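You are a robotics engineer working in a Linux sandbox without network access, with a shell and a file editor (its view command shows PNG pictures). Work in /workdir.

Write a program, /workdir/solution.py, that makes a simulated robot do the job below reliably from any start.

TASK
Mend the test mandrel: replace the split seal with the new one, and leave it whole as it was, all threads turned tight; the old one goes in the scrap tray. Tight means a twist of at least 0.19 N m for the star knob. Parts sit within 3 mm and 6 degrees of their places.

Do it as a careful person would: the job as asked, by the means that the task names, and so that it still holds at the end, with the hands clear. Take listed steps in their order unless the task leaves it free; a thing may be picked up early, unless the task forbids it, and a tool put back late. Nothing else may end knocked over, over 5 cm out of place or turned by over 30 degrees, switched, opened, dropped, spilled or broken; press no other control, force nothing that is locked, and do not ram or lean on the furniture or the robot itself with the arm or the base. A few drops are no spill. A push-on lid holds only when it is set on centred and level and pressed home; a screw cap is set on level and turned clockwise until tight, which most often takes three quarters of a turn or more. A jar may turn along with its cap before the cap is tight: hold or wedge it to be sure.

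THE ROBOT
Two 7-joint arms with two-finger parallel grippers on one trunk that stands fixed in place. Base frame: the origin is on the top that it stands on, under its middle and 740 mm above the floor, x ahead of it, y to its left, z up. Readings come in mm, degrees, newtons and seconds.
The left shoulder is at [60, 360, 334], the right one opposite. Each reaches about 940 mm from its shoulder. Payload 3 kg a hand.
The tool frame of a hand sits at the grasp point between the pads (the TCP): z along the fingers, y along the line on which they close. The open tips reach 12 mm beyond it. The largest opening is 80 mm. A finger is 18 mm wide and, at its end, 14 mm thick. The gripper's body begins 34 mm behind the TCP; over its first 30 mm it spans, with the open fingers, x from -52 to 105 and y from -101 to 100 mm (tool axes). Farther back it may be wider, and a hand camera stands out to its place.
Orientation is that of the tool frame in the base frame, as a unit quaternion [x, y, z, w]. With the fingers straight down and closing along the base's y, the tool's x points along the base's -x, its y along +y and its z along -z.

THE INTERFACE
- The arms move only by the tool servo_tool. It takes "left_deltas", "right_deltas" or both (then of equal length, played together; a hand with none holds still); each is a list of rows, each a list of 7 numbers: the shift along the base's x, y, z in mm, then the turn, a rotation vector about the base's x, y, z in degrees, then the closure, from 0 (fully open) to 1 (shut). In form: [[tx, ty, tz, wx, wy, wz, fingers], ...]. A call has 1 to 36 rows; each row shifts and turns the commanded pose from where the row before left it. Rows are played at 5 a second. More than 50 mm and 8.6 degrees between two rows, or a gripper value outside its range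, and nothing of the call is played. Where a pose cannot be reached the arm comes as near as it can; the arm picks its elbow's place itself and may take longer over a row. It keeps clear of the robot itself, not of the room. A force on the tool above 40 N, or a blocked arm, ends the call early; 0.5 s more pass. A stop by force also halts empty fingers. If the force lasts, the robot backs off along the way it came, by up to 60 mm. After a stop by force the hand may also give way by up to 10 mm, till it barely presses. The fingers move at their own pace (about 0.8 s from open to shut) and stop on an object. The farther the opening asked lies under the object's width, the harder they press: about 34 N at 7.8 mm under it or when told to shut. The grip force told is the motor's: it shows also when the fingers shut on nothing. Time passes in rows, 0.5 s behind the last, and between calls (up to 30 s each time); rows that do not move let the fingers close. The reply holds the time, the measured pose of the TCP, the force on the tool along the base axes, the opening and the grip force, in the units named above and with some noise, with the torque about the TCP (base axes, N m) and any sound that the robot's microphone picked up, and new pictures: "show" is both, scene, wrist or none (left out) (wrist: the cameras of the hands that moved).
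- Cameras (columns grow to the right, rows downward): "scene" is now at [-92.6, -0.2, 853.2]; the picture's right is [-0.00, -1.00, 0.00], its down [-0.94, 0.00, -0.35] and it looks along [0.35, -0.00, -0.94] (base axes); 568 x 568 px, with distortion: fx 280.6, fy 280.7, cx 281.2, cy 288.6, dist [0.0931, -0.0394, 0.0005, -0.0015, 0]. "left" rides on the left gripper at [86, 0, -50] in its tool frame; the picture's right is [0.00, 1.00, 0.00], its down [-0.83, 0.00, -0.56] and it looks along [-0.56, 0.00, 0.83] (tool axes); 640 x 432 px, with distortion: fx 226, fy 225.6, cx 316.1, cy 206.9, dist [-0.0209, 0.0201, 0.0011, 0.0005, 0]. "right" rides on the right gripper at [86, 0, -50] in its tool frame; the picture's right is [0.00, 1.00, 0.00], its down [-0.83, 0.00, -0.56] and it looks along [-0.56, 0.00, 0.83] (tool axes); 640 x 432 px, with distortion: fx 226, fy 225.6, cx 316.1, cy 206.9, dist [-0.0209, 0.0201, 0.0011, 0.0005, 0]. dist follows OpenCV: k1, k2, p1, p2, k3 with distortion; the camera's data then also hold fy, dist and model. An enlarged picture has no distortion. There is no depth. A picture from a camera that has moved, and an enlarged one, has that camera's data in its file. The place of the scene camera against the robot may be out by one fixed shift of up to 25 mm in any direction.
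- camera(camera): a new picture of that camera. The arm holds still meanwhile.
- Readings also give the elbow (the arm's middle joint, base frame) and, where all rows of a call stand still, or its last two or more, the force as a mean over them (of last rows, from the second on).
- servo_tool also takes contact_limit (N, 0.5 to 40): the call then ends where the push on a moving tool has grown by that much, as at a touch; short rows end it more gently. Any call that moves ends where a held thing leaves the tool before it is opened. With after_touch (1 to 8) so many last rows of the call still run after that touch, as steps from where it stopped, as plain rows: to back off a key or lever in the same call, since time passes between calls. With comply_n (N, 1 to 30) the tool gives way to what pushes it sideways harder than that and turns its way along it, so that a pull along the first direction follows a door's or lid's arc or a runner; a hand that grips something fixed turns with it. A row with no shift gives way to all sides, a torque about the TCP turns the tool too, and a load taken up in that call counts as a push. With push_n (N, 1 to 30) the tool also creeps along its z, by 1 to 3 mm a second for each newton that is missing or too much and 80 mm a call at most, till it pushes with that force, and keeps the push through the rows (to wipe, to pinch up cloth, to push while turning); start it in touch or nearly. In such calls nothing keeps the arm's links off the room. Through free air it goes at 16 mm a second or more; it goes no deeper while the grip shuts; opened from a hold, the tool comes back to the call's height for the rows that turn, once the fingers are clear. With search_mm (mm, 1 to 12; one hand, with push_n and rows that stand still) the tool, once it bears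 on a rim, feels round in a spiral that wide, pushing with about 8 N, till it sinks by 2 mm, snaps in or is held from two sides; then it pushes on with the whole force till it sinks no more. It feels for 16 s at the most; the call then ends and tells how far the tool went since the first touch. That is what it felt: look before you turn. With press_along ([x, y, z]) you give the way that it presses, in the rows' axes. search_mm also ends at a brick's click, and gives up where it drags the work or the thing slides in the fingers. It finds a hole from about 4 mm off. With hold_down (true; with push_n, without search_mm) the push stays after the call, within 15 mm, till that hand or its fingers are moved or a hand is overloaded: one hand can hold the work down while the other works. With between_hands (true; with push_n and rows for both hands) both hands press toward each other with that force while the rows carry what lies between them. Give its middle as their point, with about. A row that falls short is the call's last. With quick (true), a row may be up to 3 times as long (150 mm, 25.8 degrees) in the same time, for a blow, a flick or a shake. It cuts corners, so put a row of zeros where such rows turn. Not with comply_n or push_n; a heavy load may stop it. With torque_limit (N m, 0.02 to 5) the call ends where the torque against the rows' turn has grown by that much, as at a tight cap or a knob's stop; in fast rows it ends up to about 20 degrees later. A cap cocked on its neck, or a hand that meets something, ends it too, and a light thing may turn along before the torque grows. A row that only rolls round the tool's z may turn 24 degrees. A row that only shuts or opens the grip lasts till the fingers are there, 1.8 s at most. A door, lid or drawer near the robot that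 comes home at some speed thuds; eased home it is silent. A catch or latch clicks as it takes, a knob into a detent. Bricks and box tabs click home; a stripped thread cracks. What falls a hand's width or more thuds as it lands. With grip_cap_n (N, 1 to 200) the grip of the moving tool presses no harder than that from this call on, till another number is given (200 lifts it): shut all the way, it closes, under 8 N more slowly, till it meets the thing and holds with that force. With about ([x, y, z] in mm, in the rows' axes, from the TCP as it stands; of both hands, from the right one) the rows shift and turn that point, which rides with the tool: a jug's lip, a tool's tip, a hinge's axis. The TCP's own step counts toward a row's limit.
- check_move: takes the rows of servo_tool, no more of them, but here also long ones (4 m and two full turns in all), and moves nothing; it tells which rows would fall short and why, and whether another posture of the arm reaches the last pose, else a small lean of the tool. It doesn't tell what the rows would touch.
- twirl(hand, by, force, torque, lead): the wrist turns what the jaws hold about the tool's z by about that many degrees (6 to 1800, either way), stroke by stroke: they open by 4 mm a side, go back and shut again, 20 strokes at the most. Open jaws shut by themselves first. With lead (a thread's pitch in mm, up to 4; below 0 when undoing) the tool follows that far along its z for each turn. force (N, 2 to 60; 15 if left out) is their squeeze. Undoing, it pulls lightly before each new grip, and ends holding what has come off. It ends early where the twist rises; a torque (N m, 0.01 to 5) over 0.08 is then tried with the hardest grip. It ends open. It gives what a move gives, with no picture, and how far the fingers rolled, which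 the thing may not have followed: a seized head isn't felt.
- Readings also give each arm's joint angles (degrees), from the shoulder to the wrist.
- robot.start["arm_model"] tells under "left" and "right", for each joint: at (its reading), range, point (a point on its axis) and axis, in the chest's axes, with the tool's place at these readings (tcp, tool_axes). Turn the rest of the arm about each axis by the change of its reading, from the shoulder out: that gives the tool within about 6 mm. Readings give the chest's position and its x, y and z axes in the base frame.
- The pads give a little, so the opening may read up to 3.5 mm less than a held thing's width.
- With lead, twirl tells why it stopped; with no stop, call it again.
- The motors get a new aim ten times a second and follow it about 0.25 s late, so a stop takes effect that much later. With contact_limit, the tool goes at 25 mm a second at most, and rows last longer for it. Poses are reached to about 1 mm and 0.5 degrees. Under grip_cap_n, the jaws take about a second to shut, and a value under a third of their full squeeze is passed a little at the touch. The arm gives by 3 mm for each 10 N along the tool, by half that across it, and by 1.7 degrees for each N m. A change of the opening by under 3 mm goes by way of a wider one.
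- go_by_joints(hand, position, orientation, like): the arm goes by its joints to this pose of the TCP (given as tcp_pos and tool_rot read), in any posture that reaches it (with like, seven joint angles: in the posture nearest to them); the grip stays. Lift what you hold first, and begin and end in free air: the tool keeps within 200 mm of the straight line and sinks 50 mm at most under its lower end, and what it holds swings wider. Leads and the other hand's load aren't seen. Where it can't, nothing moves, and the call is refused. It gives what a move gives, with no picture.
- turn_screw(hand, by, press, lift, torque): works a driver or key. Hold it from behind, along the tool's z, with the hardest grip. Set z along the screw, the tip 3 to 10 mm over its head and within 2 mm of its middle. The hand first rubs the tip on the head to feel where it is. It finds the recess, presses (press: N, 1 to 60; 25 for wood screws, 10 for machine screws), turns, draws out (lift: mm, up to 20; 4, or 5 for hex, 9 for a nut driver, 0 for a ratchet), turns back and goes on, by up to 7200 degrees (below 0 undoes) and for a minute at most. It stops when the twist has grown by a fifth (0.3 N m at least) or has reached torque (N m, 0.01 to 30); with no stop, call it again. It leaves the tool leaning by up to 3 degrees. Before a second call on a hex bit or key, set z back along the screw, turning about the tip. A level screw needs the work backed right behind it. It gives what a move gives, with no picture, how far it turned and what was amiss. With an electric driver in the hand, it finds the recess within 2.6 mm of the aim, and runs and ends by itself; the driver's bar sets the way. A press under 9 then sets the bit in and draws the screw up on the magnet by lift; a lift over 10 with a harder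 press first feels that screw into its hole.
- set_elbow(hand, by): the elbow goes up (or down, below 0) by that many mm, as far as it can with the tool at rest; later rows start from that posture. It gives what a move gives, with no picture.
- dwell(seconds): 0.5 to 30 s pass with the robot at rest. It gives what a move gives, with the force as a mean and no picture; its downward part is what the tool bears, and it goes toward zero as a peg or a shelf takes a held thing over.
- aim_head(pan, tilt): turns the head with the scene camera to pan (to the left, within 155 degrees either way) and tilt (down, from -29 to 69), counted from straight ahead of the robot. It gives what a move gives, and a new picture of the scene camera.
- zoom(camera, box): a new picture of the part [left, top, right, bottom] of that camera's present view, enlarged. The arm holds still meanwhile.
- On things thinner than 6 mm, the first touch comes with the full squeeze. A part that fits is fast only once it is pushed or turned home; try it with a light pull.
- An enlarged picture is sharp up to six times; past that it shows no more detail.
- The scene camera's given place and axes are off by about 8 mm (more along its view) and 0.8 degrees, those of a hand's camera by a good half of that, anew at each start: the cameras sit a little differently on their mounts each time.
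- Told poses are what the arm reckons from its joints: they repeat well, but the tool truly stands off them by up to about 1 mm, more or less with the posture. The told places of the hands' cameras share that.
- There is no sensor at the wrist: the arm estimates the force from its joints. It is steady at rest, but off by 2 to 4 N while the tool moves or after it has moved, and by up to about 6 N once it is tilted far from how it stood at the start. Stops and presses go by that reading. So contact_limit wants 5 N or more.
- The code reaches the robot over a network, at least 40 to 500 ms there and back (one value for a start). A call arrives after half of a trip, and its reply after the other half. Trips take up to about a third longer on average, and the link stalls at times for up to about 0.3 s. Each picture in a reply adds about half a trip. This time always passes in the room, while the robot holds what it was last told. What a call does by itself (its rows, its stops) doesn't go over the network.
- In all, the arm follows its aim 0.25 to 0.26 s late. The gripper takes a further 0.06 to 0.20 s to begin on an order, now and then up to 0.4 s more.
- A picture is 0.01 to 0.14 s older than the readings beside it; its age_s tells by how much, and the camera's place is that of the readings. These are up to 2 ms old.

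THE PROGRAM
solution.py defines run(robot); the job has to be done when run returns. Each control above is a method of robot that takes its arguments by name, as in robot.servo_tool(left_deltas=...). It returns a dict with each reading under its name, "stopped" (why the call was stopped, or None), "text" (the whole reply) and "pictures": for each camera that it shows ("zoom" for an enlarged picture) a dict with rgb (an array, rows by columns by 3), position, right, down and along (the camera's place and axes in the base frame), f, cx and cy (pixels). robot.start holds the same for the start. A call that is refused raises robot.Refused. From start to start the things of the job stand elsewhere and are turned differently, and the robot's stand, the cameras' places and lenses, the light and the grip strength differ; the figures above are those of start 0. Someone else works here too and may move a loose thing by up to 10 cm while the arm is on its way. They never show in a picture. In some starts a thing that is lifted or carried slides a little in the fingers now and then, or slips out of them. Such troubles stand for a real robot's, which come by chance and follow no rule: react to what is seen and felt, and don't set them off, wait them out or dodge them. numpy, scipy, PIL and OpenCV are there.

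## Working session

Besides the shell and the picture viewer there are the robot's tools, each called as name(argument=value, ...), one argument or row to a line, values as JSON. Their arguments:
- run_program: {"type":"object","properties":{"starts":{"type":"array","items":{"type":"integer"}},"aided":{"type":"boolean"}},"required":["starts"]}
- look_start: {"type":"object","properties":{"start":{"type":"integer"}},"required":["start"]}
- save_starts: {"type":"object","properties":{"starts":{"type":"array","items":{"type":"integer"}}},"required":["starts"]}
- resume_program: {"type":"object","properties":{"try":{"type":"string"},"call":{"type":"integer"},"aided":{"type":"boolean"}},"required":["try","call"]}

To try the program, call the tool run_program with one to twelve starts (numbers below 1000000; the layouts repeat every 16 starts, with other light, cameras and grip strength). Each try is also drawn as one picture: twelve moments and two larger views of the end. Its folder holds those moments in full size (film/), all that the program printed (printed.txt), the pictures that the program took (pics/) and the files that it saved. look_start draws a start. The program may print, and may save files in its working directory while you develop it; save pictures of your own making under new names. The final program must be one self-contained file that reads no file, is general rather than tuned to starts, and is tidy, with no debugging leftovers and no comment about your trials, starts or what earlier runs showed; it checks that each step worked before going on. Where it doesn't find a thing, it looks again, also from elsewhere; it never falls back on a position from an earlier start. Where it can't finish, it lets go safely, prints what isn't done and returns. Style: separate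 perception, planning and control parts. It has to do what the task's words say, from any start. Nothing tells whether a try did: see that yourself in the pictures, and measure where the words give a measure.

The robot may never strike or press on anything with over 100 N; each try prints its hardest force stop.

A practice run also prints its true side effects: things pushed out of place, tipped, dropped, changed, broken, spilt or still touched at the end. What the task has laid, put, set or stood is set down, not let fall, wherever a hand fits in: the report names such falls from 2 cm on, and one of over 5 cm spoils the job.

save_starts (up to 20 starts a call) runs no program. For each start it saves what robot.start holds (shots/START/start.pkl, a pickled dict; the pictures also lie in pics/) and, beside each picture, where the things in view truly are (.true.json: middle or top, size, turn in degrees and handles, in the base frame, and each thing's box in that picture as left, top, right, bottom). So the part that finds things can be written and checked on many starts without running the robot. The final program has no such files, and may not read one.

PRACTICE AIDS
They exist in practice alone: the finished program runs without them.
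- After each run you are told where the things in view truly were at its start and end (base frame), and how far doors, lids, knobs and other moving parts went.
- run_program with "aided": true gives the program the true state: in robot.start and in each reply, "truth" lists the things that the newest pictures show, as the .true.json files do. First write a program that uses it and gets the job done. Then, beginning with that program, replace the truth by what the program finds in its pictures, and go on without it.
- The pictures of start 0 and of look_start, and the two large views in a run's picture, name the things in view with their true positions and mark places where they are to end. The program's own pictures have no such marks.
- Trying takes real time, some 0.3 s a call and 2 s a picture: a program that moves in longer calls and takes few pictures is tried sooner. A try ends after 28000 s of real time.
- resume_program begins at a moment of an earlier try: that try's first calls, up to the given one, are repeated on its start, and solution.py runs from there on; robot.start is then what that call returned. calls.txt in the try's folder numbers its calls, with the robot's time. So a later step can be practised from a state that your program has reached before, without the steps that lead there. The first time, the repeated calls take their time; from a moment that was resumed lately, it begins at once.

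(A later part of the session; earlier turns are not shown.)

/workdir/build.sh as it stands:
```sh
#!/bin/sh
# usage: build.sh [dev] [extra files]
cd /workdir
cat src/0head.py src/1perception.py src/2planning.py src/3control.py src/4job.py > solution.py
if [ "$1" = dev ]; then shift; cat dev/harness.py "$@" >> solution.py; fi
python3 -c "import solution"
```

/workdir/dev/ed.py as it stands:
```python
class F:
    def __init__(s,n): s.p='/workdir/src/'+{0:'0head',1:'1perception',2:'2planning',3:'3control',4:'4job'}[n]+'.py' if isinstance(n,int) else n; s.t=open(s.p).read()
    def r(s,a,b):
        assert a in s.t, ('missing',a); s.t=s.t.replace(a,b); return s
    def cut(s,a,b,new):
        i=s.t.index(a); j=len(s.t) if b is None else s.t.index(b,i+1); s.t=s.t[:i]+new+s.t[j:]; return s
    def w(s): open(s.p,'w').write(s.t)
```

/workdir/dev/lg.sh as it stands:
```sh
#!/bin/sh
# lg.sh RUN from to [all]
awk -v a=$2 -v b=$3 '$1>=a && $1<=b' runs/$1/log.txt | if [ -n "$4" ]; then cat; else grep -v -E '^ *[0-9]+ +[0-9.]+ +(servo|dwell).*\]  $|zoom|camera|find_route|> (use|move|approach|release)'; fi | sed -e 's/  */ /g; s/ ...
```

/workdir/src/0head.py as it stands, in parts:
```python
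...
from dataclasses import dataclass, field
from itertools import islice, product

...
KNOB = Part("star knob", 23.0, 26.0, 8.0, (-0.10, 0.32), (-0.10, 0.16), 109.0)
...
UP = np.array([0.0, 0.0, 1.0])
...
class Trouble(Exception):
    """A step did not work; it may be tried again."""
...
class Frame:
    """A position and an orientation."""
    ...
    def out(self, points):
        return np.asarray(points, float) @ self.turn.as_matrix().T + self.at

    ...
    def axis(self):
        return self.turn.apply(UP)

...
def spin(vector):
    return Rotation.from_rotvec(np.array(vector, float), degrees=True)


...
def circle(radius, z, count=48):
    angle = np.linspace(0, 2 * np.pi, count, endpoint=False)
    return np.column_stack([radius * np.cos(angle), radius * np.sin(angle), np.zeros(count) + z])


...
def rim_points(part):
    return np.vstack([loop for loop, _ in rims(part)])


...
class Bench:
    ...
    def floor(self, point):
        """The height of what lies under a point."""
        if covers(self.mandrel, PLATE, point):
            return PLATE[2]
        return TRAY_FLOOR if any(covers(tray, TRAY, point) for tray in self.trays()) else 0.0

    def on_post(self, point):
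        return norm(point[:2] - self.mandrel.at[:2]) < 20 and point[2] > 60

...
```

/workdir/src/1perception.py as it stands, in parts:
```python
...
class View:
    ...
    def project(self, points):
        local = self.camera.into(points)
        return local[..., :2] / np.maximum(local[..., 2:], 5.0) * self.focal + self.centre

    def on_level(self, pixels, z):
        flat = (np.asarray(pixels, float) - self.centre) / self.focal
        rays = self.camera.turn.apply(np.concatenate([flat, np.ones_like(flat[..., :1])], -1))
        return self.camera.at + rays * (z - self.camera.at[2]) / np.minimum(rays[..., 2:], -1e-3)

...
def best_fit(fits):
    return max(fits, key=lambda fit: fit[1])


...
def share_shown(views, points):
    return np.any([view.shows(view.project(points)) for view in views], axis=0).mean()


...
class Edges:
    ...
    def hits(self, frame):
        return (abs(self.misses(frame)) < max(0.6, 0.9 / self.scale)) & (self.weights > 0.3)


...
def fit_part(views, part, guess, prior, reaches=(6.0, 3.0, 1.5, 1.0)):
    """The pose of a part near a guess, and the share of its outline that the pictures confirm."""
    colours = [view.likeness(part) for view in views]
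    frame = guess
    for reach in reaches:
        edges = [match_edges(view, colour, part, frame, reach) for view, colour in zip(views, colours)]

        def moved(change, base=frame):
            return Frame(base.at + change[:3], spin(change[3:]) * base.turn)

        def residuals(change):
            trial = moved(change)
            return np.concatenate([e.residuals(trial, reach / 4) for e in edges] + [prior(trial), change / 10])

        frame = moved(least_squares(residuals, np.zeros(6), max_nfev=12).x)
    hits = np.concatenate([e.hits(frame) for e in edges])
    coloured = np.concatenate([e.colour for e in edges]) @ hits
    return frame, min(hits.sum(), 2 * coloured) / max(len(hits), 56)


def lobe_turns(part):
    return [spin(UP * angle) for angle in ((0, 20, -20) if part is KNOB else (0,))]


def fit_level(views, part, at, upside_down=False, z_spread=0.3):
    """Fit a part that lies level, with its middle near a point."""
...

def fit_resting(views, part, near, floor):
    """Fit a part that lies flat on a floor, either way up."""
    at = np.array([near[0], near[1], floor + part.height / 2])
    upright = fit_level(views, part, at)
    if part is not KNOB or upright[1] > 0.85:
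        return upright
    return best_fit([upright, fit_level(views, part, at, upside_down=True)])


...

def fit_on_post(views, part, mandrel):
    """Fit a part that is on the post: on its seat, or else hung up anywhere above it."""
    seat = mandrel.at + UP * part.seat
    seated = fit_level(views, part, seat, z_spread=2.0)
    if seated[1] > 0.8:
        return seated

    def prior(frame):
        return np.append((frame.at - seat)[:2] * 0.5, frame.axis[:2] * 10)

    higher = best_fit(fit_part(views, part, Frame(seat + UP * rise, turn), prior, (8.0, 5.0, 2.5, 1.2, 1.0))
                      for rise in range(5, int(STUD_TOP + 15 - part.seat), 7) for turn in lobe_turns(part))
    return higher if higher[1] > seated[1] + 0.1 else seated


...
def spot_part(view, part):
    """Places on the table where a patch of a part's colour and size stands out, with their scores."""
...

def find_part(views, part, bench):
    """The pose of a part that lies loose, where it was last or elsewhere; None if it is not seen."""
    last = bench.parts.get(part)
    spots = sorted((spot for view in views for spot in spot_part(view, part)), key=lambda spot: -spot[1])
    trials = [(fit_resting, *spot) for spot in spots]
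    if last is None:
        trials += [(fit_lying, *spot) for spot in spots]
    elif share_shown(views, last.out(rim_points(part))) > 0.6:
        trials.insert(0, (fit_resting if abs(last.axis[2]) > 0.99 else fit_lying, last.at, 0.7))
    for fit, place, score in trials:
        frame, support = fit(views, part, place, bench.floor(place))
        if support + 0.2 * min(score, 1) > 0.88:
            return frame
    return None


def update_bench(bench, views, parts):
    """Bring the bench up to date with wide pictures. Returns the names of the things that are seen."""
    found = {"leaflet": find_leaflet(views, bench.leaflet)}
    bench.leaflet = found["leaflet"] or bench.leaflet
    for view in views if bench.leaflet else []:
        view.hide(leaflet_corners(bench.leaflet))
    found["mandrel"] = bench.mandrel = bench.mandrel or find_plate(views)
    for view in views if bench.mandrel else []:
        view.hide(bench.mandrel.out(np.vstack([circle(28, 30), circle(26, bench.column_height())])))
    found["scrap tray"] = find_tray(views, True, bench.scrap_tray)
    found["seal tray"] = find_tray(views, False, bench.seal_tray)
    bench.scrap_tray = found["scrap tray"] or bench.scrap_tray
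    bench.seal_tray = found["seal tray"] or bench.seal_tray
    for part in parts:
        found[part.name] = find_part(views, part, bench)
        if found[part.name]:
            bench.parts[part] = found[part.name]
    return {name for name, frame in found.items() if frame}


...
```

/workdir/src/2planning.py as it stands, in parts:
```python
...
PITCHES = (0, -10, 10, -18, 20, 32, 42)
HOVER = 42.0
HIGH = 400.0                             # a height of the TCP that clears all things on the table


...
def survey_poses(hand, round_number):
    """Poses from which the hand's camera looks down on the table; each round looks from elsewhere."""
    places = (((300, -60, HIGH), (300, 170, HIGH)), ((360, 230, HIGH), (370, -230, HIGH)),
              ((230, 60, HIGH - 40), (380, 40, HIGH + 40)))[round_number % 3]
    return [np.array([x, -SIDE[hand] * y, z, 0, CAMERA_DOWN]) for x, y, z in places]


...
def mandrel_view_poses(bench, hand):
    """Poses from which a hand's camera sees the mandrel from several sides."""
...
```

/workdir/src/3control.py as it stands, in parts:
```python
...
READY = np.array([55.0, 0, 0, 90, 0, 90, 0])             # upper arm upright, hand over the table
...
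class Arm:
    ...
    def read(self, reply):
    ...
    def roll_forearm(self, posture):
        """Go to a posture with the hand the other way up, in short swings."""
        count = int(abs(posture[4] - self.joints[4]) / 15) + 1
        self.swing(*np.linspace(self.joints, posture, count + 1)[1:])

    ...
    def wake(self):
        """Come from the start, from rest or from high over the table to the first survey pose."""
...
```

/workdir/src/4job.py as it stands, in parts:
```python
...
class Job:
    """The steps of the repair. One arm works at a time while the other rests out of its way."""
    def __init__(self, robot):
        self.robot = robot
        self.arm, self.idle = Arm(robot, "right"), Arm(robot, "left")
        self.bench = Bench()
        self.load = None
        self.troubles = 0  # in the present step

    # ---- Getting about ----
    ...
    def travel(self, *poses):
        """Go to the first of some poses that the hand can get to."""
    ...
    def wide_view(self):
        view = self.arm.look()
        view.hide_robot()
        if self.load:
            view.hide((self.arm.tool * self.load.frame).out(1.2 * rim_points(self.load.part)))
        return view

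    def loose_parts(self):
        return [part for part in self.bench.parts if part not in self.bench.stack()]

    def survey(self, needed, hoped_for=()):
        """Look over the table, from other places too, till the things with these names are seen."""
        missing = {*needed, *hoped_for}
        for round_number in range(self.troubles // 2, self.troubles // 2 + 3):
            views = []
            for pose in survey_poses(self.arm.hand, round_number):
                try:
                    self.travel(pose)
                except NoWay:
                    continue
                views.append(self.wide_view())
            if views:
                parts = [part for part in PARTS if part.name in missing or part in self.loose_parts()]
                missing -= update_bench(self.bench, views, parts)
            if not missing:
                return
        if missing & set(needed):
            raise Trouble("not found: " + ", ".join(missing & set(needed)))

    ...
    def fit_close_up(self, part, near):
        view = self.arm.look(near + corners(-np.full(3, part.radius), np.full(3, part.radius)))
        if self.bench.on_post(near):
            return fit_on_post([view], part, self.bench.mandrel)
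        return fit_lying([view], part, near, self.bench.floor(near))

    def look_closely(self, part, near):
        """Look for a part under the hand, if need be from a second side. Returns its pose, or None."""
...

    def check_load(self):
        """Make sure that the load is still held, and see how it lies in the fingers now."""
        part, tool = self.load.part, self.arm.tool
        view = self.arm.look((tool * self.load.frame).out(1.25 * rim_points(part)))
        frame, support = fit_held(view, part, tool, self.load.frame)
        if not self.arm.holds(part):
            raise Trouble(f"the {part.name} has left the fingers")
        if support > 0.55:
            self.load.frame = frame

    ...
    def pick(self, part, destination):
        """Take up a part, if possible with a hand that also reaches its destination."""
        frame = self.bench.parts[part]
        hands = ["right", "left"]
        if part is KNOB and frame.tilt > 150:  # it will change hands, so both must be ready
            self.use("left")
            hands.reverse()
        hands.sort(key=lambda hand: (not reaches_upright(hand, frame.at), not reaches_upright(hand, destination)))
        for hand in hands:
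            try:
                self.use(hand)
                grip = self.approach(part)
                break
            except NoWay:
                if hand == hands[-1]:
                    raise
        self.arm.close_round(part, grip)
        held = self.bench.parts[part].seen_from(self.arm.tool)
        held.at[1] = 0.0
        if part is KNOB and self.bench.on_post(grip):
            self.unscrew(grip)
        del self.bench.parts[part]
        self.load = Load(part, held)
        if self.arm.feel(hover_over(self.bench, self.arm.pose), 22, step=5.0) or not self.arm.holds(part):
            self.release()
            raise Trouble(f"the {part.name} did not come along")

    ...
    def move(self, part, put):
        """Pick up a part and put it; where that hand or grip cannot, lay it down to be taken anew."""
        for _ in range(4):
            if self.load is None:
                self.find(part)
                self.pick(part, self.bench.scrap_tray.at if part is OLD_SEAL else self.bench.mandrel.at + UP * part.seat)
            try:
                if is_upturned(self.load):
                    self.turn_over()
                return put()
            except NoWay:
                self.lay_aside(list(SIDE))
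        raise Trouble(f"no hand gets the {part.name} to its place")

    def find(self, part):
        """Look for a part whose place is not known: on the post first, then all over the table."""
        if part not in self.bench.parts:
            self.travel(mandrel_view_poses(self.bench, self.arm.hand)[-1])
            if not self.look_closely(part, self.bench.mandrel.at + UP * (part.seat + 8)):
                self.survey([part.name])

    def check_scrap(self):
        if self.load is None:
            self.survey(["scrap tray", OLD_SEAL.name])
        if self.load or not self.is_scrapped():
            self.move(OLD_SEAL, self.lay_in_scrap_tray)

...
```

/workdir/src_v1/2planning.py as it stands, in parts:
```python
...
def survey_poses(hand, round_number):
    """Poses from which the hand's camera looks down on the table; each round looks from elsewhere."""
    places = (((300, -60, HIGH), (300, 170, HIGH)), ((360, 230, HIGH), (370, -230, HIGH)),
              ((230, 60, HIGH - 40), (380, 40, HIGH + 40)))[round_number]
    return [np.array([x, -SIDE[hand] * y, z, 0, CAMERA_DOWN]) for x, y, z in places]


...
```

```bash
cd /workdir && python3 - <<'E'
exec(open('dev/ed.py').read())
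f=F(0)
f.r('''    def on_post(self''','''    def floors_near(self, point):
        return sorted({self.floor(point + offset) for offset in circle(14, 0, 8)})

    def on_post(self''')
f.w()
f=F(1)
f.r("return frame, min(hits.sum(), 2 * coloured) / max(len(hits), 56)","return frame, float(min(hits.sum(), 2 * coloured)) / max(len(hits), 56)")
f.cut('def fit_resting','def fit_on_post','''def slid_to_level(view, point, z):
    """The point at a height that a view shows in the same place as a given one."""
    return view.on_level(view.project(point), z)


def fit_resting(views, part, near, floors):
    """Fit a part that lies flat, either way up, on a floor at one of some heights."""
    places = [slid_to_level(views[0], near, floor + part.height / 2) for floor in floors]
    upright = best_fit(fit_level(views, part, at) for at in places)
    if part is not KNOB:
        return upright
    return best_fit([upright] + [fit_level(views, part, at, upside_down=True) for at in places])


def fit_lying(views, part, near, floors):
    """Fit a part that lies or leans in any attitude; the flat ones are tried first."""
    level = fit_resting(views, part, near, floors)
    if level[1] > 0.85:
        return level
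    body = rim_points(part)

    def prior(frame):
        lowest = frame.out(body)[:, 2].min()
        return [(lowest - np.clip(lowest, floors[0], floors[-1])) * 3]

    guesses = []
    for tilt, heading in product((25, 55, 88, 150) if part is KNOB else (25, 55, 88), range(0, 360, 45)):
        turn = spin(UP * heading) * spin([tilt, 0, 0])
        at = slid_to_level(views[0], near, floors[0] - turn.apply(body)[:, 2].min())
        guesses.append(fit_part(views, part, Frame(at, turn), prior, (10.0, 4.0)))
    guesses.sort(key=lambda fit: -fit[1])
    tilted = best_fit(fit_part(views, part, Frame(guess.at, guess.turn * turn), prior)
                      for guess, _ in guesses[:5] for turn in lobe_turns(part))
    return tilted if tilted[1] > level[1] + 0.1 else level


''')
f.cut('def find_part','def update_bench','''def find_part(views, part, bench):
    """The pose of a loose part, where it was last or else lying flat elsewhere; None if it is not seen."""
    last = bench.parts.get(part)
    trials = [(fit_resting, *spot) for view in views for spot in spot_part(view, part)]
    trials.sort(key=lambda trial: -trial[2])
    if last and share_shown(views, last.out(rim_points(part))) > 0.6:
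        trials.insert(0, (fit_resting if abs(last.axis[2]) > 0.99 else fit_lying, last.at, 0.7))
    for fit, place, score in trials:
        frame, support = fit(views, part, place, bench.floors_near(place))
        if support + 0.2 * min(score, 1) > 0.9:
            return frame
    return None


''')
f.w()
f=F(4)
f.r("self.bench.floor(near))","self.bench.floors_near(near))")
f.r("for round_number in range(self.troubles // 2, self.troubles // 2 + 3):\n            views = []","for round_number in range(SURVEY_ROUNDS):\n            views = []")
f.r("        self.troubles = 0  # in the present step\n","").r("self.troubles","troubles")
f.cut('    def find(self, part)','    def check_scrap','')
f.r('''    def check_load(self''','''    def search(self, part):
        """Look for a lost part: on the post, then at each likely spot that is seen from on high."""
        self.travel(mandrel_view_poses(self.bench, self.arm.hand)[-1])
        if self.look_closely(part, self.bench.mandrel.at + UP * (part.seat + 8)):
            return
        fits = [(None, 0.66)]
        for pose in chain(*(survey_poses(self.arm.hand, number) for number in range(SURVEY_ROUNDS))):
            with suppress(NoWay):
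                self.travel(pose)
                view = self.wide_view()
                update_bench(self.bench, [view], self.loose_parts())
                for place, _ in spot_part(view, part):
                    if best_fit(fits)[1] < 0.8:
                        fits.append(self.fit_close_up(part, place))
            if best_fit(fits)[1] >= 0.8:
                break
        if best_fit(fits)[0] is None:
            raise Trouble(f"the {part.name} is nowhere to be seen")
        self.bench.parts[part] = best_fit(fits)[0]

    def check_load(self''')
f.r('''                self.find(part)
''','''                if part not in self.bench.parts:
                    self.search(part)
''')
f.r('''                if hand == hands[-1]:
                    raise
''','''                if hand == hands[-1]:
                    del self.bench.parts[part]  # so that it is looked for afresh
                    raise
''')
f.w()
F(0).r("import islice","import chain, islice").w()
F(2).r("[round_number % 3]","[round_number]").r("HOVER = 42.0\n","HOVER = 42.0\nSURVEY_ROUNDS = 3\n").w()
E
python3 dev/mkresume.py 017_start11 74 1; cat > dev/x1.py <<'E'

_steps2=Job.steps
Job.steps=lambda self:[("b",lambda:(self.arm.roll_forearm(READY),self.arm.wake()))]+_steps2(self)[:1]
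TRIES=2
E
./build.sh dev dev/res.py dev/x1.py
```

```text
(no output)
```

resume_program(
  try="017_start11",
  call=120,
  aided=true,
)

```text
start 11: the program ran to its end; ended at 482 s after 59 calls; force stops 0; side effects: none; picture: runs/021_start11/film.png
truly, at the start (base frame, mm): seal middle [81.0, 184.0, 12.0], turned -112.0 degrees; pressure ring middle [195.0, -20.0, 88.0], turned -90.0 degrees; star knob middle [195.0, -20.0, 109.0], turned -90.0 degrees; split seal middle [195.0, -20.0, 73.0], turned -90.0 degrees; scrap top [195.0, -270.0, 4.0], turned -90.0 degrees; mandrel leaflet middle [453.0, -133.0, 133.0], turned -101.0 degrees
truly, at the end (base frame, mm): seal middle [81.0, 184.0, 12.0], turned -112.0 degrees; pressure ring middle [195.0, -20.0, 88.0], turned -90.0 degrees; star knob middle [311.0, 30.0, 13.0], turned 38.0 degrees; split seal middle [195.0, -20.0, 73.0], turned -90.0 degrees; scrap top [195.0, -270.0, 4.0], turned -90.0 degrees; mandrel leaflet middle [453.0, -133.0, 133.0], turned -101.0 degrees
The mandrel is mended.
calls 59 t 481.6 real 69
```

```bash
cd /workdir && W=330 dev/lg.sh 021_start11 20 60 all | sed "s/{'like[^}]*}//" | grep -v -E 'zoom|camera|find_(tray|leaf)|go_by l' | cut -c1-170
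```

```text
 23 423.6 = fit_held (star knob) (<[-0.2 0. 1.5] tilt 0.8 head 17>, 0.94) world <[271.8 -12. 514.1] tilt 0.8 head -155> TRUE [272.0, -12.0, 514.0] tilt 1
 24 427.3 servo r 14 [271.2 -12.1 612.4] [98.4 0.1 0.1] F [1.1 -0.3 -1. ] Tz -0.12 w 80.0 0.1 q [34 -23 17 99 7 103 -47] 
 25 428.5 servo r 1 [271.4 -12.9 613. ] [98.3 -0.1 0.2] F [1.5 -0.1 -1.3] Tz -0.14 w 53.0 0.1 q [34 -23 17 99 7 103 -47] 
 26 430.3 servo r 6 [271.7 -12.3 546.6] [98.3 -0.1 0.2] F [-0.7 -1.1 -0.4] Tz 0.01 w 53.0 0.0 q [35 -27 17 113 8 93 -48] 
 27 432.5 servo r 8 {'cl': 8} [271.8 -12.5 523.2] [98.3 -0.1 0.2] F [0.3 -0.9 -0.4] Tz 0.16 w 53.0 0.1 q [35 -28 18 117 8 90 -48] 
 28 434.0 servo r 1 [271.9 -12.5 523.2] [98.4 -0.1 0.2] F [0.7 -1. -0.5] Tz 0.16 w 44.0 34.6 q [35 -28 18 117 8 90 -48] 
 29 435.1 servo l 1 [271.5 -12.3 512.4] [8.3 0.5 -179.3] F [0.7 3.4 0.9] Tz -0.11 w 80.0 0.0 q [-1 15 56 150 150 155 -90] 
 30 436.7 servo r 5 [271.4 -13.2 602.6] [98.3 -0. 0.2] F [-0.5 -0.7 -2.1] Tz -0.01 w 44.0 35.3 q [34 -24 17 102 7 101 -47] 
 31 440.3 servo r 15 [503.8 -361.9 617.2] [0.2 -0.1 0.2] F [0.4 -0.4 -1.2] Tz 0.05 w 44.0 34.6 q [4 -15 -3 92 -1 102 0] 
 32 442.9 go_by r 0  [512.6 -359.7 716.3] [-0.2 0.1 -0.1] F [0.1 -0.5 -1.3] Tz 0.0 w 44.0 34.3 q [64 0 -64 58 0 122 0] 
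 43 458.4 servo l 15 [504. 361.2 616. ] [0.1 0.3 -0.2] F [-1.1 -0.1 -4. ] Tz -0.03 w 80.0 0.1 q [6 -15 -5 92 -1 103 1] 
 45 463.5 go_by r 0  [377.2 94.1 525. ] [54.7 -0.4 -0.1] F [1.3 -0.6 -0.4] Tz -0.13 w 44.0 34.2 q [83 0 -28 90 0 90 0] 
 46 466.5 servo r 12 [299.9 -59.4 399.6] [0.2 34.4 0.2] F [-0.7 0. 0.8] Tz -0.02 w 44.0 34.1 q [75 -18 -32 125 15 95 44] 
 46 466.5 > lay_down (function)
 47 466.5 = find_route (generator) ([309.7 30. 22.2 -7.7 0.7], ([300. -60. 400. 0. 34.], [310.7 29.9 145. -7.7 0.7], [309.7 30. 64.2 -7.7 0.7])) 
 48 469.2 servo r 9 [309.9 30.3 144.7] [-7.3 1. 0. ] F [0.4 -0.9 -1. ] Tz -0.07 w 43.8 33.9 q [75 6 -18 144 5 31 60] 
 49 469.2 = find_part (new seal) None TRUE [81.0, 184.0, 12.0] tilt 0
 50 470.9 servo r 3 [310.1 30.1 64.2] [-7.5 1.2 0.2] F [-0.4 -0.7 -0.5] Tz -0.05 w 43.8 34.0 q [76 19 -16 143 18 20 51] 
 51 470.9 = fit_held (star knob) (<[-2.4 -0.6 18.6] tilt 177.0 head 75>, 0.94) world <[312.1 29.3 45.6] tilt 1.8 head 97> TRUE [312.0, 30.0, 45.0] tilt 2
 52 473.0 servo r 6 {'cl': 8} [308.5 30.3 36.8] [-7.5 1.2 0.2] F [0.1 -1.2 -0.8] Tz 0.03 w 43.8 33.4 q [73 23 -12 142 21 17 49] 
 53 474.8 servo r 6 {'cl': 6} [308.5 30.9 32.4] [-7.5 1.2 0.2] F [0.1 -0.7 0.2] Tz -0.01 w 43.8 34.0 q [73 24 -12 141 22 16 48] stopped in row 6 (right hand): TOUCH
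 53 474.8 > release ()
 54 475.8 servo r 1 [307.7 30.4 32.3] [-7.5 1.2 0.2] F [-0.3 -1. 0.1] Tz 0.01 w 52.8 0.0 q [73 24 -12 142 22 16 48] 
 55 477.2 servo r 4 [307.8 30.3 74.6] [-7.5 1.2 0.2] F [-0.8 -0.5 -0.7] Tz 0.03 w 52.8 0.1 q [76 17 -16 144 16 21 53] 
 56 478.4 servo r 1 [307.8 30.4 74.6] [-7.5 1.2 0.2] F [-0.8 -0.5 -0.4] Tz 0.04 w 79.8 0.0 q [76 17 -16 144 16 21 53] 
 57 478.4 = fit_lying (star knob) (<[312.2 29.9 13.2] tilt 0.0 head -23>, 0.97) TRUE [311.0, 30.0, 13.0] tilt 0
 57 478.4 > withdraw ()
 59 481.6 servo r 11 [299.6 -60. 400.3] [0. 33.8 0. ] F [-1.1 -0.1 -0.2] Tz 0.05 w 79.8 0.0 q [75 -18 -32 125 14 94 45] 
```

```bash
cd /workdir && python3 - <<'E'
exec(open('dev/ed.py').read())
F(0).r("23.0, 26.0, 8.0,","23.0, 26.0, 4.0,").r("23.0, 14.0, 7.5,","23.0, 14.0, 6.7,").r("27.0, 16.0, 6.5,","27.0, 16.0, 5.7,").w()
F(2).r("goal[2] + 28","goal[2] + 32").w()
E
./build.sh dev
```

```text
(no output)
```

run_program(
  starts=[17,2,19,21,23,24,26,11,13,30],
  aided=true,
)

```text
start 17: the program ran to its end; ended at 820 s after 382 calls; force stops 0; side effects: none; picture: runs/022_start17/film.png
truly, at the start (base frame, mm): distance sleeve middle [195.0, 80.0, 45.0], turned -90.0 degrees; backing ring middle [195.0, 80.0, 60.0], turned -90.0 degrees; seal middle [63.0, 134.0, 8.0], turned -10.0 degrees; pressure ring middle [195.0, 80.0, 88.0], turned -90.0 degrees; star knob middle [195.0, 80.0, 109.0], turned -90.0 degrees; split seal middle [195.0, 80.0, 73.0], turned -90.0 degrees; mandrel leaflet middle [447.0, 11.0, 133.0], turned -98.0 degrees; seal tray middle [205.0, 320.0, 11.0], turned -90.0 degrees
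truly, at the end (base frame, mm): distance sleeve middle [195.0, 80.0, 45.0], turned -90.0 degrees; backing ring middle [195.0, 80.0, 60.0], turned -90.0 degrees; seal middle [195.0, 80.0, 73.0], turned 25.0 degrees; pressure ring middle [195.0, 80.0, 88.0], turned -137.0 degrees; star knob middle [316.0, 162.0, 18.0], turned 100.0 degrees; split seal middle [195.0, -170.0, 12.0], turned -87.0 degrees; scrap top [195.0, -170.0, 4.0], turned -90.0 degrees; mandrel leaflet middle [447.0, 11.0, 133.0], turned -98.0 degrees
Trouble: the right arm was stopped: stopped in row 18 (right hand): the held thing left the tool; the commanded pose is now the measured one.
Trouble: the new seal is not where it was.
Trouble: the star knob did not come along.
Trouble: the left hand finds no way to its goal.
Trouble: the left hand finds no way to its goal.
Trouble: the left hand finds no way to its goal.
Trouble: the left hand finds no way to its goal.
Trouble: the left hand finds no way to its goal.
Not done: screw the star knob on tight; see that the split seal still lies in the scrap tray.
calls 382 t 820.3 real 526

start 2: the program ran to its end; ended at 893 s after 377 calls; force stops 0; side effects: none; picture: runs/022_start2/film.png
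truly, at the start (base frame, mm): distance sleeve middle [195.0, 80.0, 45.0], turned -90.0 degrees; backing ring middle [195.0, 80.0, 60.0], turned -90.0 degrees; seal middle [334.0, 93.0, 8.0], turned -49.0 degrees; pressure ring middle [195.0, 80.0, 88.0], turned -90.0 degrees; star knob middle [195.0, 80.0, 109.0], turned -90.0 degrees; split seal middle [195.0, 80.0, 73.0], turned -90.0 degrees; scrap top [195.0, -170.0, 4.0], turned -90.0 degrees; mandrel leaflet middle [502.0, 197.0, 133.0], turned -94.0 degrees
truly, at the end (base frame, mm): distance sleeve middle [195.0, 80.0, 45.0], turned -90.0 degrees; backing ring middle [195.0, 80.0, 60.0], turned -90.0 degrees; seal middle [195.0, 80.0, 73.0], turned 95.0 degrees; pressure ring middle [195.0, 80.0, 88.0], turned -72.0 degrees; star knob middle [195.0, 80.0, 109.0], turned 83.0 degrees; split seal middle [198.0, -170.0, 12.0], turned -87.0 degrees; scrap top [195.0, -170.0, 4.0], turned -90.0 degrees; scrap tray middle [195.0, -170.0, 11.0], turned -90.0 degrees
Trouble: the pressure ring is not where it was.
Trouble: not found: split seal.
Trouble: not found: split seal.
Trouble: not found: split seal.
Trouble: not found: split seal.
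Trouble: not found: split seal.
Trouble: not found: split seal.
Not done: see that the split seal still lies in the scrap tray.
calls 377 t 893.3 real 609

start 19: the program ran to its end; ended at 777 s after 212 calls; force stops 0; side effects: none; picture: runs/022_start19/film.png
truly, at the start (base frame, mm): seal middle [298.0, 136.0, 8.0], turned 179.0 degrees; pressure ring middle [195.0, 80.0, 88.0], turned -90.0 degrees; star knob middle [195.0, 80.0, 109.0], turned -90.0 degrees; split seal middle [195.0, 80.0, 73.0], turned -90.0 degrees; scrap top [195.0, -170.0, 4.0], turned -90.0 degrees; mandrel leaflet middle [475.0, 93.0, 133.0], turned -81.0 degrees
truly, at the end (base frame, mm): distance sleeve middle [195.0, 80.0, 45.0], turned -90.0 degrees; backing ring middle [195.0, 80.0, 60.0], turned -90.0 degrees; seal middle [195.0, 80.0, 73.0], turned -76.0 degrees; pressure ring middle [195.0, 80.0, 88.0], turned -86.0 degrees; star knob middle [195.0, 80.0, 109.0], turned 72.0 degrees; split seal middle [196.0, -168.0, 12.0], turned -86.0 degrees; scrap top [195.0, -170.0, 4.0], turned -90.0 degrees; mandrel leaflet middle [475.0, 93.0, 133.0], turned -81.0 degrees; scrap tray middle [195.0, -170.0, 11.0], turned -90.0 degrees
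The mandrel is mended.
calls 212 t 776.7 real 475

start 21: the program ran to its end; ended at 836 s after 255 calls; force stops 0; side effects: none; picture: runs/022_start21/film.png
truly, at the start (base frame, mm): seal middle [317.0, 205.0, 8.0], turned 48.0 degrees; pressure ring middle [195.0, 80.0, 88.0], turned -90.0 degrees; star knob middle [195.0, 80.0, 109.0], turned -90.0 degrees; split seal middle [195.0, 80.0, 73.0], turned -90.0 degrees; scrap top [195.0, -170.0, 4.0], turned -90.0 degrees; mandrel leaflet middle [481.0, 138.0, 133.0], turned -90.0 degrees
truly, at the end (base frame, mm): distance sleeve middle [195.0, 80.0, 45.0], turned -90.0 degrees; seal middle [195.0, 80.0, 73.0], turned -173.0 degrees; pressure ring middle [195.0, 80.0, 88.0], turned -74.0 degrees; star knob middle [195.0, 80.0, 108.0], turned 70.0 degrees; split seal middle [194.0, -169.0, 12.0], turned -87.0 degrees; scrap top [195.0, -170.0, 4.0], turned -90.0 degrees; mandrel leaflet middle [481.0, 138.0, 133.0], turned -90.0 degrees; scrap tray middle [195.0, -170.0, 11.0], turned -90.0 degrees
Trouble: the right arm was stopped: stopped in row 11 (right hand): the held thing left the tool; the commanded pose is now the measured one.
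The mandrel is mended.
calls 255 t 835.4 real 564

start 23: the program ran to its end; ended at 699 s after 216 calls; force stops 0; side effects: none; picture: runs/022_start23/film.png
truly, at the start (base frame, mm): seal middle [84.0, 198.0, 8.0], turned -152.0 degrees; pressure ring middle [195.0, 80.0, 88.0], turned -90.0 degrees; star knob middle [195.0, 80.0, 109.0], turned -90.0 degrees; split seal middle [195.0, 80.0, 73.0], turned -90.0 degrees; scrap top [195.0, -170.0, 4.0], turned -90.0 degrees; mandrel leaflet middle [431.0, 104.0, 133.0], turned -79.0 degrees; seal tray middle [205.0, 320.0, 11.0], turned -90.0 degrees
truly, at the end (base frame, mm): distance sleeve middle [195.0, 80.0, 45.0], turned -90.0 degrees; seal middle [195.0, 80.0, 73.0], turned -111.0 degrees; pressure ring middle [195.0, 80.0, 88.0], turned -96.0 degrees; star knob middle [195.0, 80.0, 109.0], turned 60.0 degrees; split seal middle [194.0, -172.0, 12.0], turned -97.0 degrees; scrap top [195.0, -170.0, 4.0], turned -90.0 degrees; mandrel leaflet middle [431.0, 104.0, 133.0], turned -79.0 degrees; scrap tray middle [195.0, -170.0, 11.0], turned -90.0 degrees
The mandrel is mended.
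calls 216 t 698.5 real 473

start 24: the program ran to its end; ended at 634 s after 231 calls; force stops 0; side effects: none; picture: runs/022_start24/film.png
truly, at the start (base frame, mm): distance sleeve middle [195.0, -20.0, 45.0], turned -90.0 degrees; backing ring middle [195.0, -20.0, 60.0], turned -90.0 degrees; seal middle [177.0, 173.0, 12.0], turned 152.0 degrees; pressure ring middle [195.0, -20.0, 88.0], turned -90.0 degrees; star knob middle [195.0, -20.0, 109.0], turned -90.0 degrees; split seal middle [195.0, -20.0, 73.0], turned -90.0 degrees; scrap top [195.0, -270.0, 4.0], turned -90.0 degrees; mandrel leaflet middle [465.0, 21.0, 133.0], turned -86.0 degrees
truly, at the end (base frame, mm): distance sleeve middle [195.0, -20.0, 45.0], turned -90.0 degrees; backing ring middle [195.0, -20.0, 60.0], turned -90.0 degrees; seal middle [177.0, 173.0, 12.0], turned 152.0 degrees; pressure ring middle [249.0, 111.0, 7.0], turned -85.0 degrees; star knob middle [300.0, 40.0, 13.0], turned 137.0 degrees; split seal middle [198.0, -268.0, 12.0], turned -102.0 degrees; scrap top [195.0, -270.0, 4.0], turned -90.0 degrees; mandrel leaflet middle [465.0, 21.0, 133.0], turned -86.0 degrees
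Trouble: the fingers met something on their way round the new seal.
Trouble: the fingers met something on their way round the new seal.
Trouble: the fingers met something on their way round the new seal.
Trouble: the fingers met something on their way round the new seal.
Trouble: the fingers met something on their way round the new seal.
Trouble: the fingers met something on their way round the new seal.
Not done: fit the new seal; refit the pressure ring; screw the star knob on tight; see that the split seal still lies in the scrap tray.
calls 231 t 634.0 real 426

start 26: the program ran to its end; ended at 721 s after 241 calls; force stops 0; side effects: none; picture: runs/022_start26/film.png
truly, at the start (base frame, mm): seal middle [240.0, 307.0, 12.0], turned -93.0 degrees; pressure ring middle [195.0, 30.0, 88.0], turned -90.0 degrees; star knob middle [195.0, 30.0, 109.0], turned -90.0 degrees; split seal middle [195.0, 30.0, 73.0], turned -90.0 degrees; scrap top [195.0, -220.0, 4.0], turned -90.0 degrees; mandrel leaflet middle [393.0, -37.0, 133.0], turned -90.0 degrees; seal tray middle [266.0, 290.0, 11.0], turned -117.0 degrees
truly, at the end (base frame, mm): seal middle [195.0, 30.0, 73.0], turned -104.0 degrees; pressure ring middle [195.0, 30.0, 88.0], turned -86.0 degrees; star knob middle [195.0, 30.0, 109.0], turned 159.0 degrees; split seal middle [195.0, -220.0, 12.0], turned -104.0 degrees; scrap top [195.0, -220.0, 4.0], turned -90.0 degrees; mandrel leaflet middle [393.0, -37.0, 133.0], turned -90.0 degrees; scrap tray middle [195.0, -220.0, 11.0], turned -90.0 degrees
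The mandrel is mended.
calls 241 t 721.0 real 482

start 11: the program ran to its end; ended at 668 s after 312 calls; force stops 0; side effects: none; picture: runs/022_start11/film.png
truly, at the start (base frame, mm): seal middle [81.0, 184.0, 12.0], turned -112.0 degrees; pressure ring middle [195.0, -20.0, 88.0], turned -90.0 degrees; star knob middle [195.0, -20.0, 109.0], turned -90.0 degrees; split seal middle [195.0, -20.0, 73.0], turned -90.0 degrees; scrap top [195.0, -270.0, 4.0], turned -90.0 degrees; mandrel leaflet middle [453.0, -133.0, 133.0], turned -101.0 degrees
truly, at the end (base frame, mm): backing ring middle [195.0, -20.0, 60.0], turned -90.0 degrees; seal middle [81.0, 185.0, 12.0], turned -112.0 degrees; pressure ring middle [238.0, 101.0, 7.0], turned 60.0 degrees; star knob middle [310.0, 31.0, 13.0], turned 146.0 degrees; split seal middle [195.0, -270.0, 12.0], turned -133.0 degrees; scrap top [195.0, -270.0, 4.0], turned -90.0 degrees; mandrel leaflet middle [453.0, -133.0, 133.0], turned -101.0 degrees
Trouble: the pressure ring did not come along.
Trouble: the pressure ring did not come along.
Trouble: the left arm was stopped: stopped in row 9 (left hand): the held thing left the tool; the commanded pose is now the measured one.
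Trouble: the fingers met something on their way round the new seal.
Trouble: the place of the new seal does not settle.
Trouble: the place of the new seal does not settle.
Trouble: the fingers met something on their way round the new seal.
Trouble: the place of the new seal does not settle.
Trouble: the place of the new seal does not settle.
Not done: fit the new seal; refit the pressure ring; screw the star knob on tight; see that the split seal still lies in the scrap tray.
calls 312 t 667.7 real 501

start 13: the program ran to its end; ended at 703 s after 222 calls; force stops 0; side effects: none; picture: runs/022_start13/film.png
truly, at the start (base frame, mm): seal middle [213.0, 327.0, 12.0], turned -115.0 degrees; pressure ring middle [195.0, 80.0, 88.0], turned -90.0 degrees; star knob middle [195.0, 80.0, 109.0], turned -90.0 degrees; split seal middle [195.0, 80.0, 73.0], turned -90.0 degrees; scrap top [195.0, -170.0, 4.0], turned -90.0 degrees; mandrel leaflet middle [483.0, 173.0, 133.0], turned -89.0 degrees; seal tray middle [252.0, 336.0, 11.0], turned -105.0 degrees
truly, at the end (base frame, mm): seal middle [195.0, 80.0, 73.0], turned -160.0 degrees; pressure ring middle [195.0, 80.0, 88.0], turned -96.0 degrees; star knob middle [195.0, 80.0, 109.0], turned 61.0 degrees; split seal middle [193.0, -171.0, 12.0], turned -87.0 degrees; scrap top [195.0, -170.0, 4.0], turned -90.0 degrees; scrap tray middle [195.0, -170.0, 11.0], turned -90.0 degrees; mandrel leaflet middle [483.0, 173.0, 133.0], turned -89.0 degrees
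The mandrel is mended.
calls 222 t 702.6 real 452

start 30: the program ran to its end; ended at 740 s after 222 calls; force stops 0; side effects: none; picture: runs/022_start30/film.png
truly, at the start (base frame, mm): seal middle [269.0, 283.0, 12.0], turned 115.0 degrees; pressure ring middle [195.0, 30.0, 88.0], turned -90.0 degrees; star knob middle [195.0, 30.0, 109.0], turned -90.0 degrees; split seal middle [195.0, 30.0, 73.0], turned -90.0 degrees; scrap top [195.0, -220.0, 4.0], turned -90.0 degrees; mandrel leaflet middle [478.0, -31.0, 133.0], turned -91.0 degrees; seal tray middle [268.0, 251.0, 11.0], turned -53.0 degrees
truly, at the end (base frame, mm): seal middle [195.0, 30.0, 73.0], turned -126.0 degrees; pressure ring middle [195.0, 30.0, 88.0], turned -90.0 degrees; star knob middle [195.0, 30.0, 109.0], turned -55.0 degrees; split seal middle [195.0, -219.0, 12.0], turned -94.0 degrees; scrap top [195.0, -221.0, 4.0], turned -90.0 degrees; mandrel leaflet middle [478.0, -31.0, 133.0], turned -91.0 degrees; scrap tray middle [195.0, -221.0, 11.0], turned -90.0 degrees
The mandrel is mended.
calls 222 t 740.0 real 475
```

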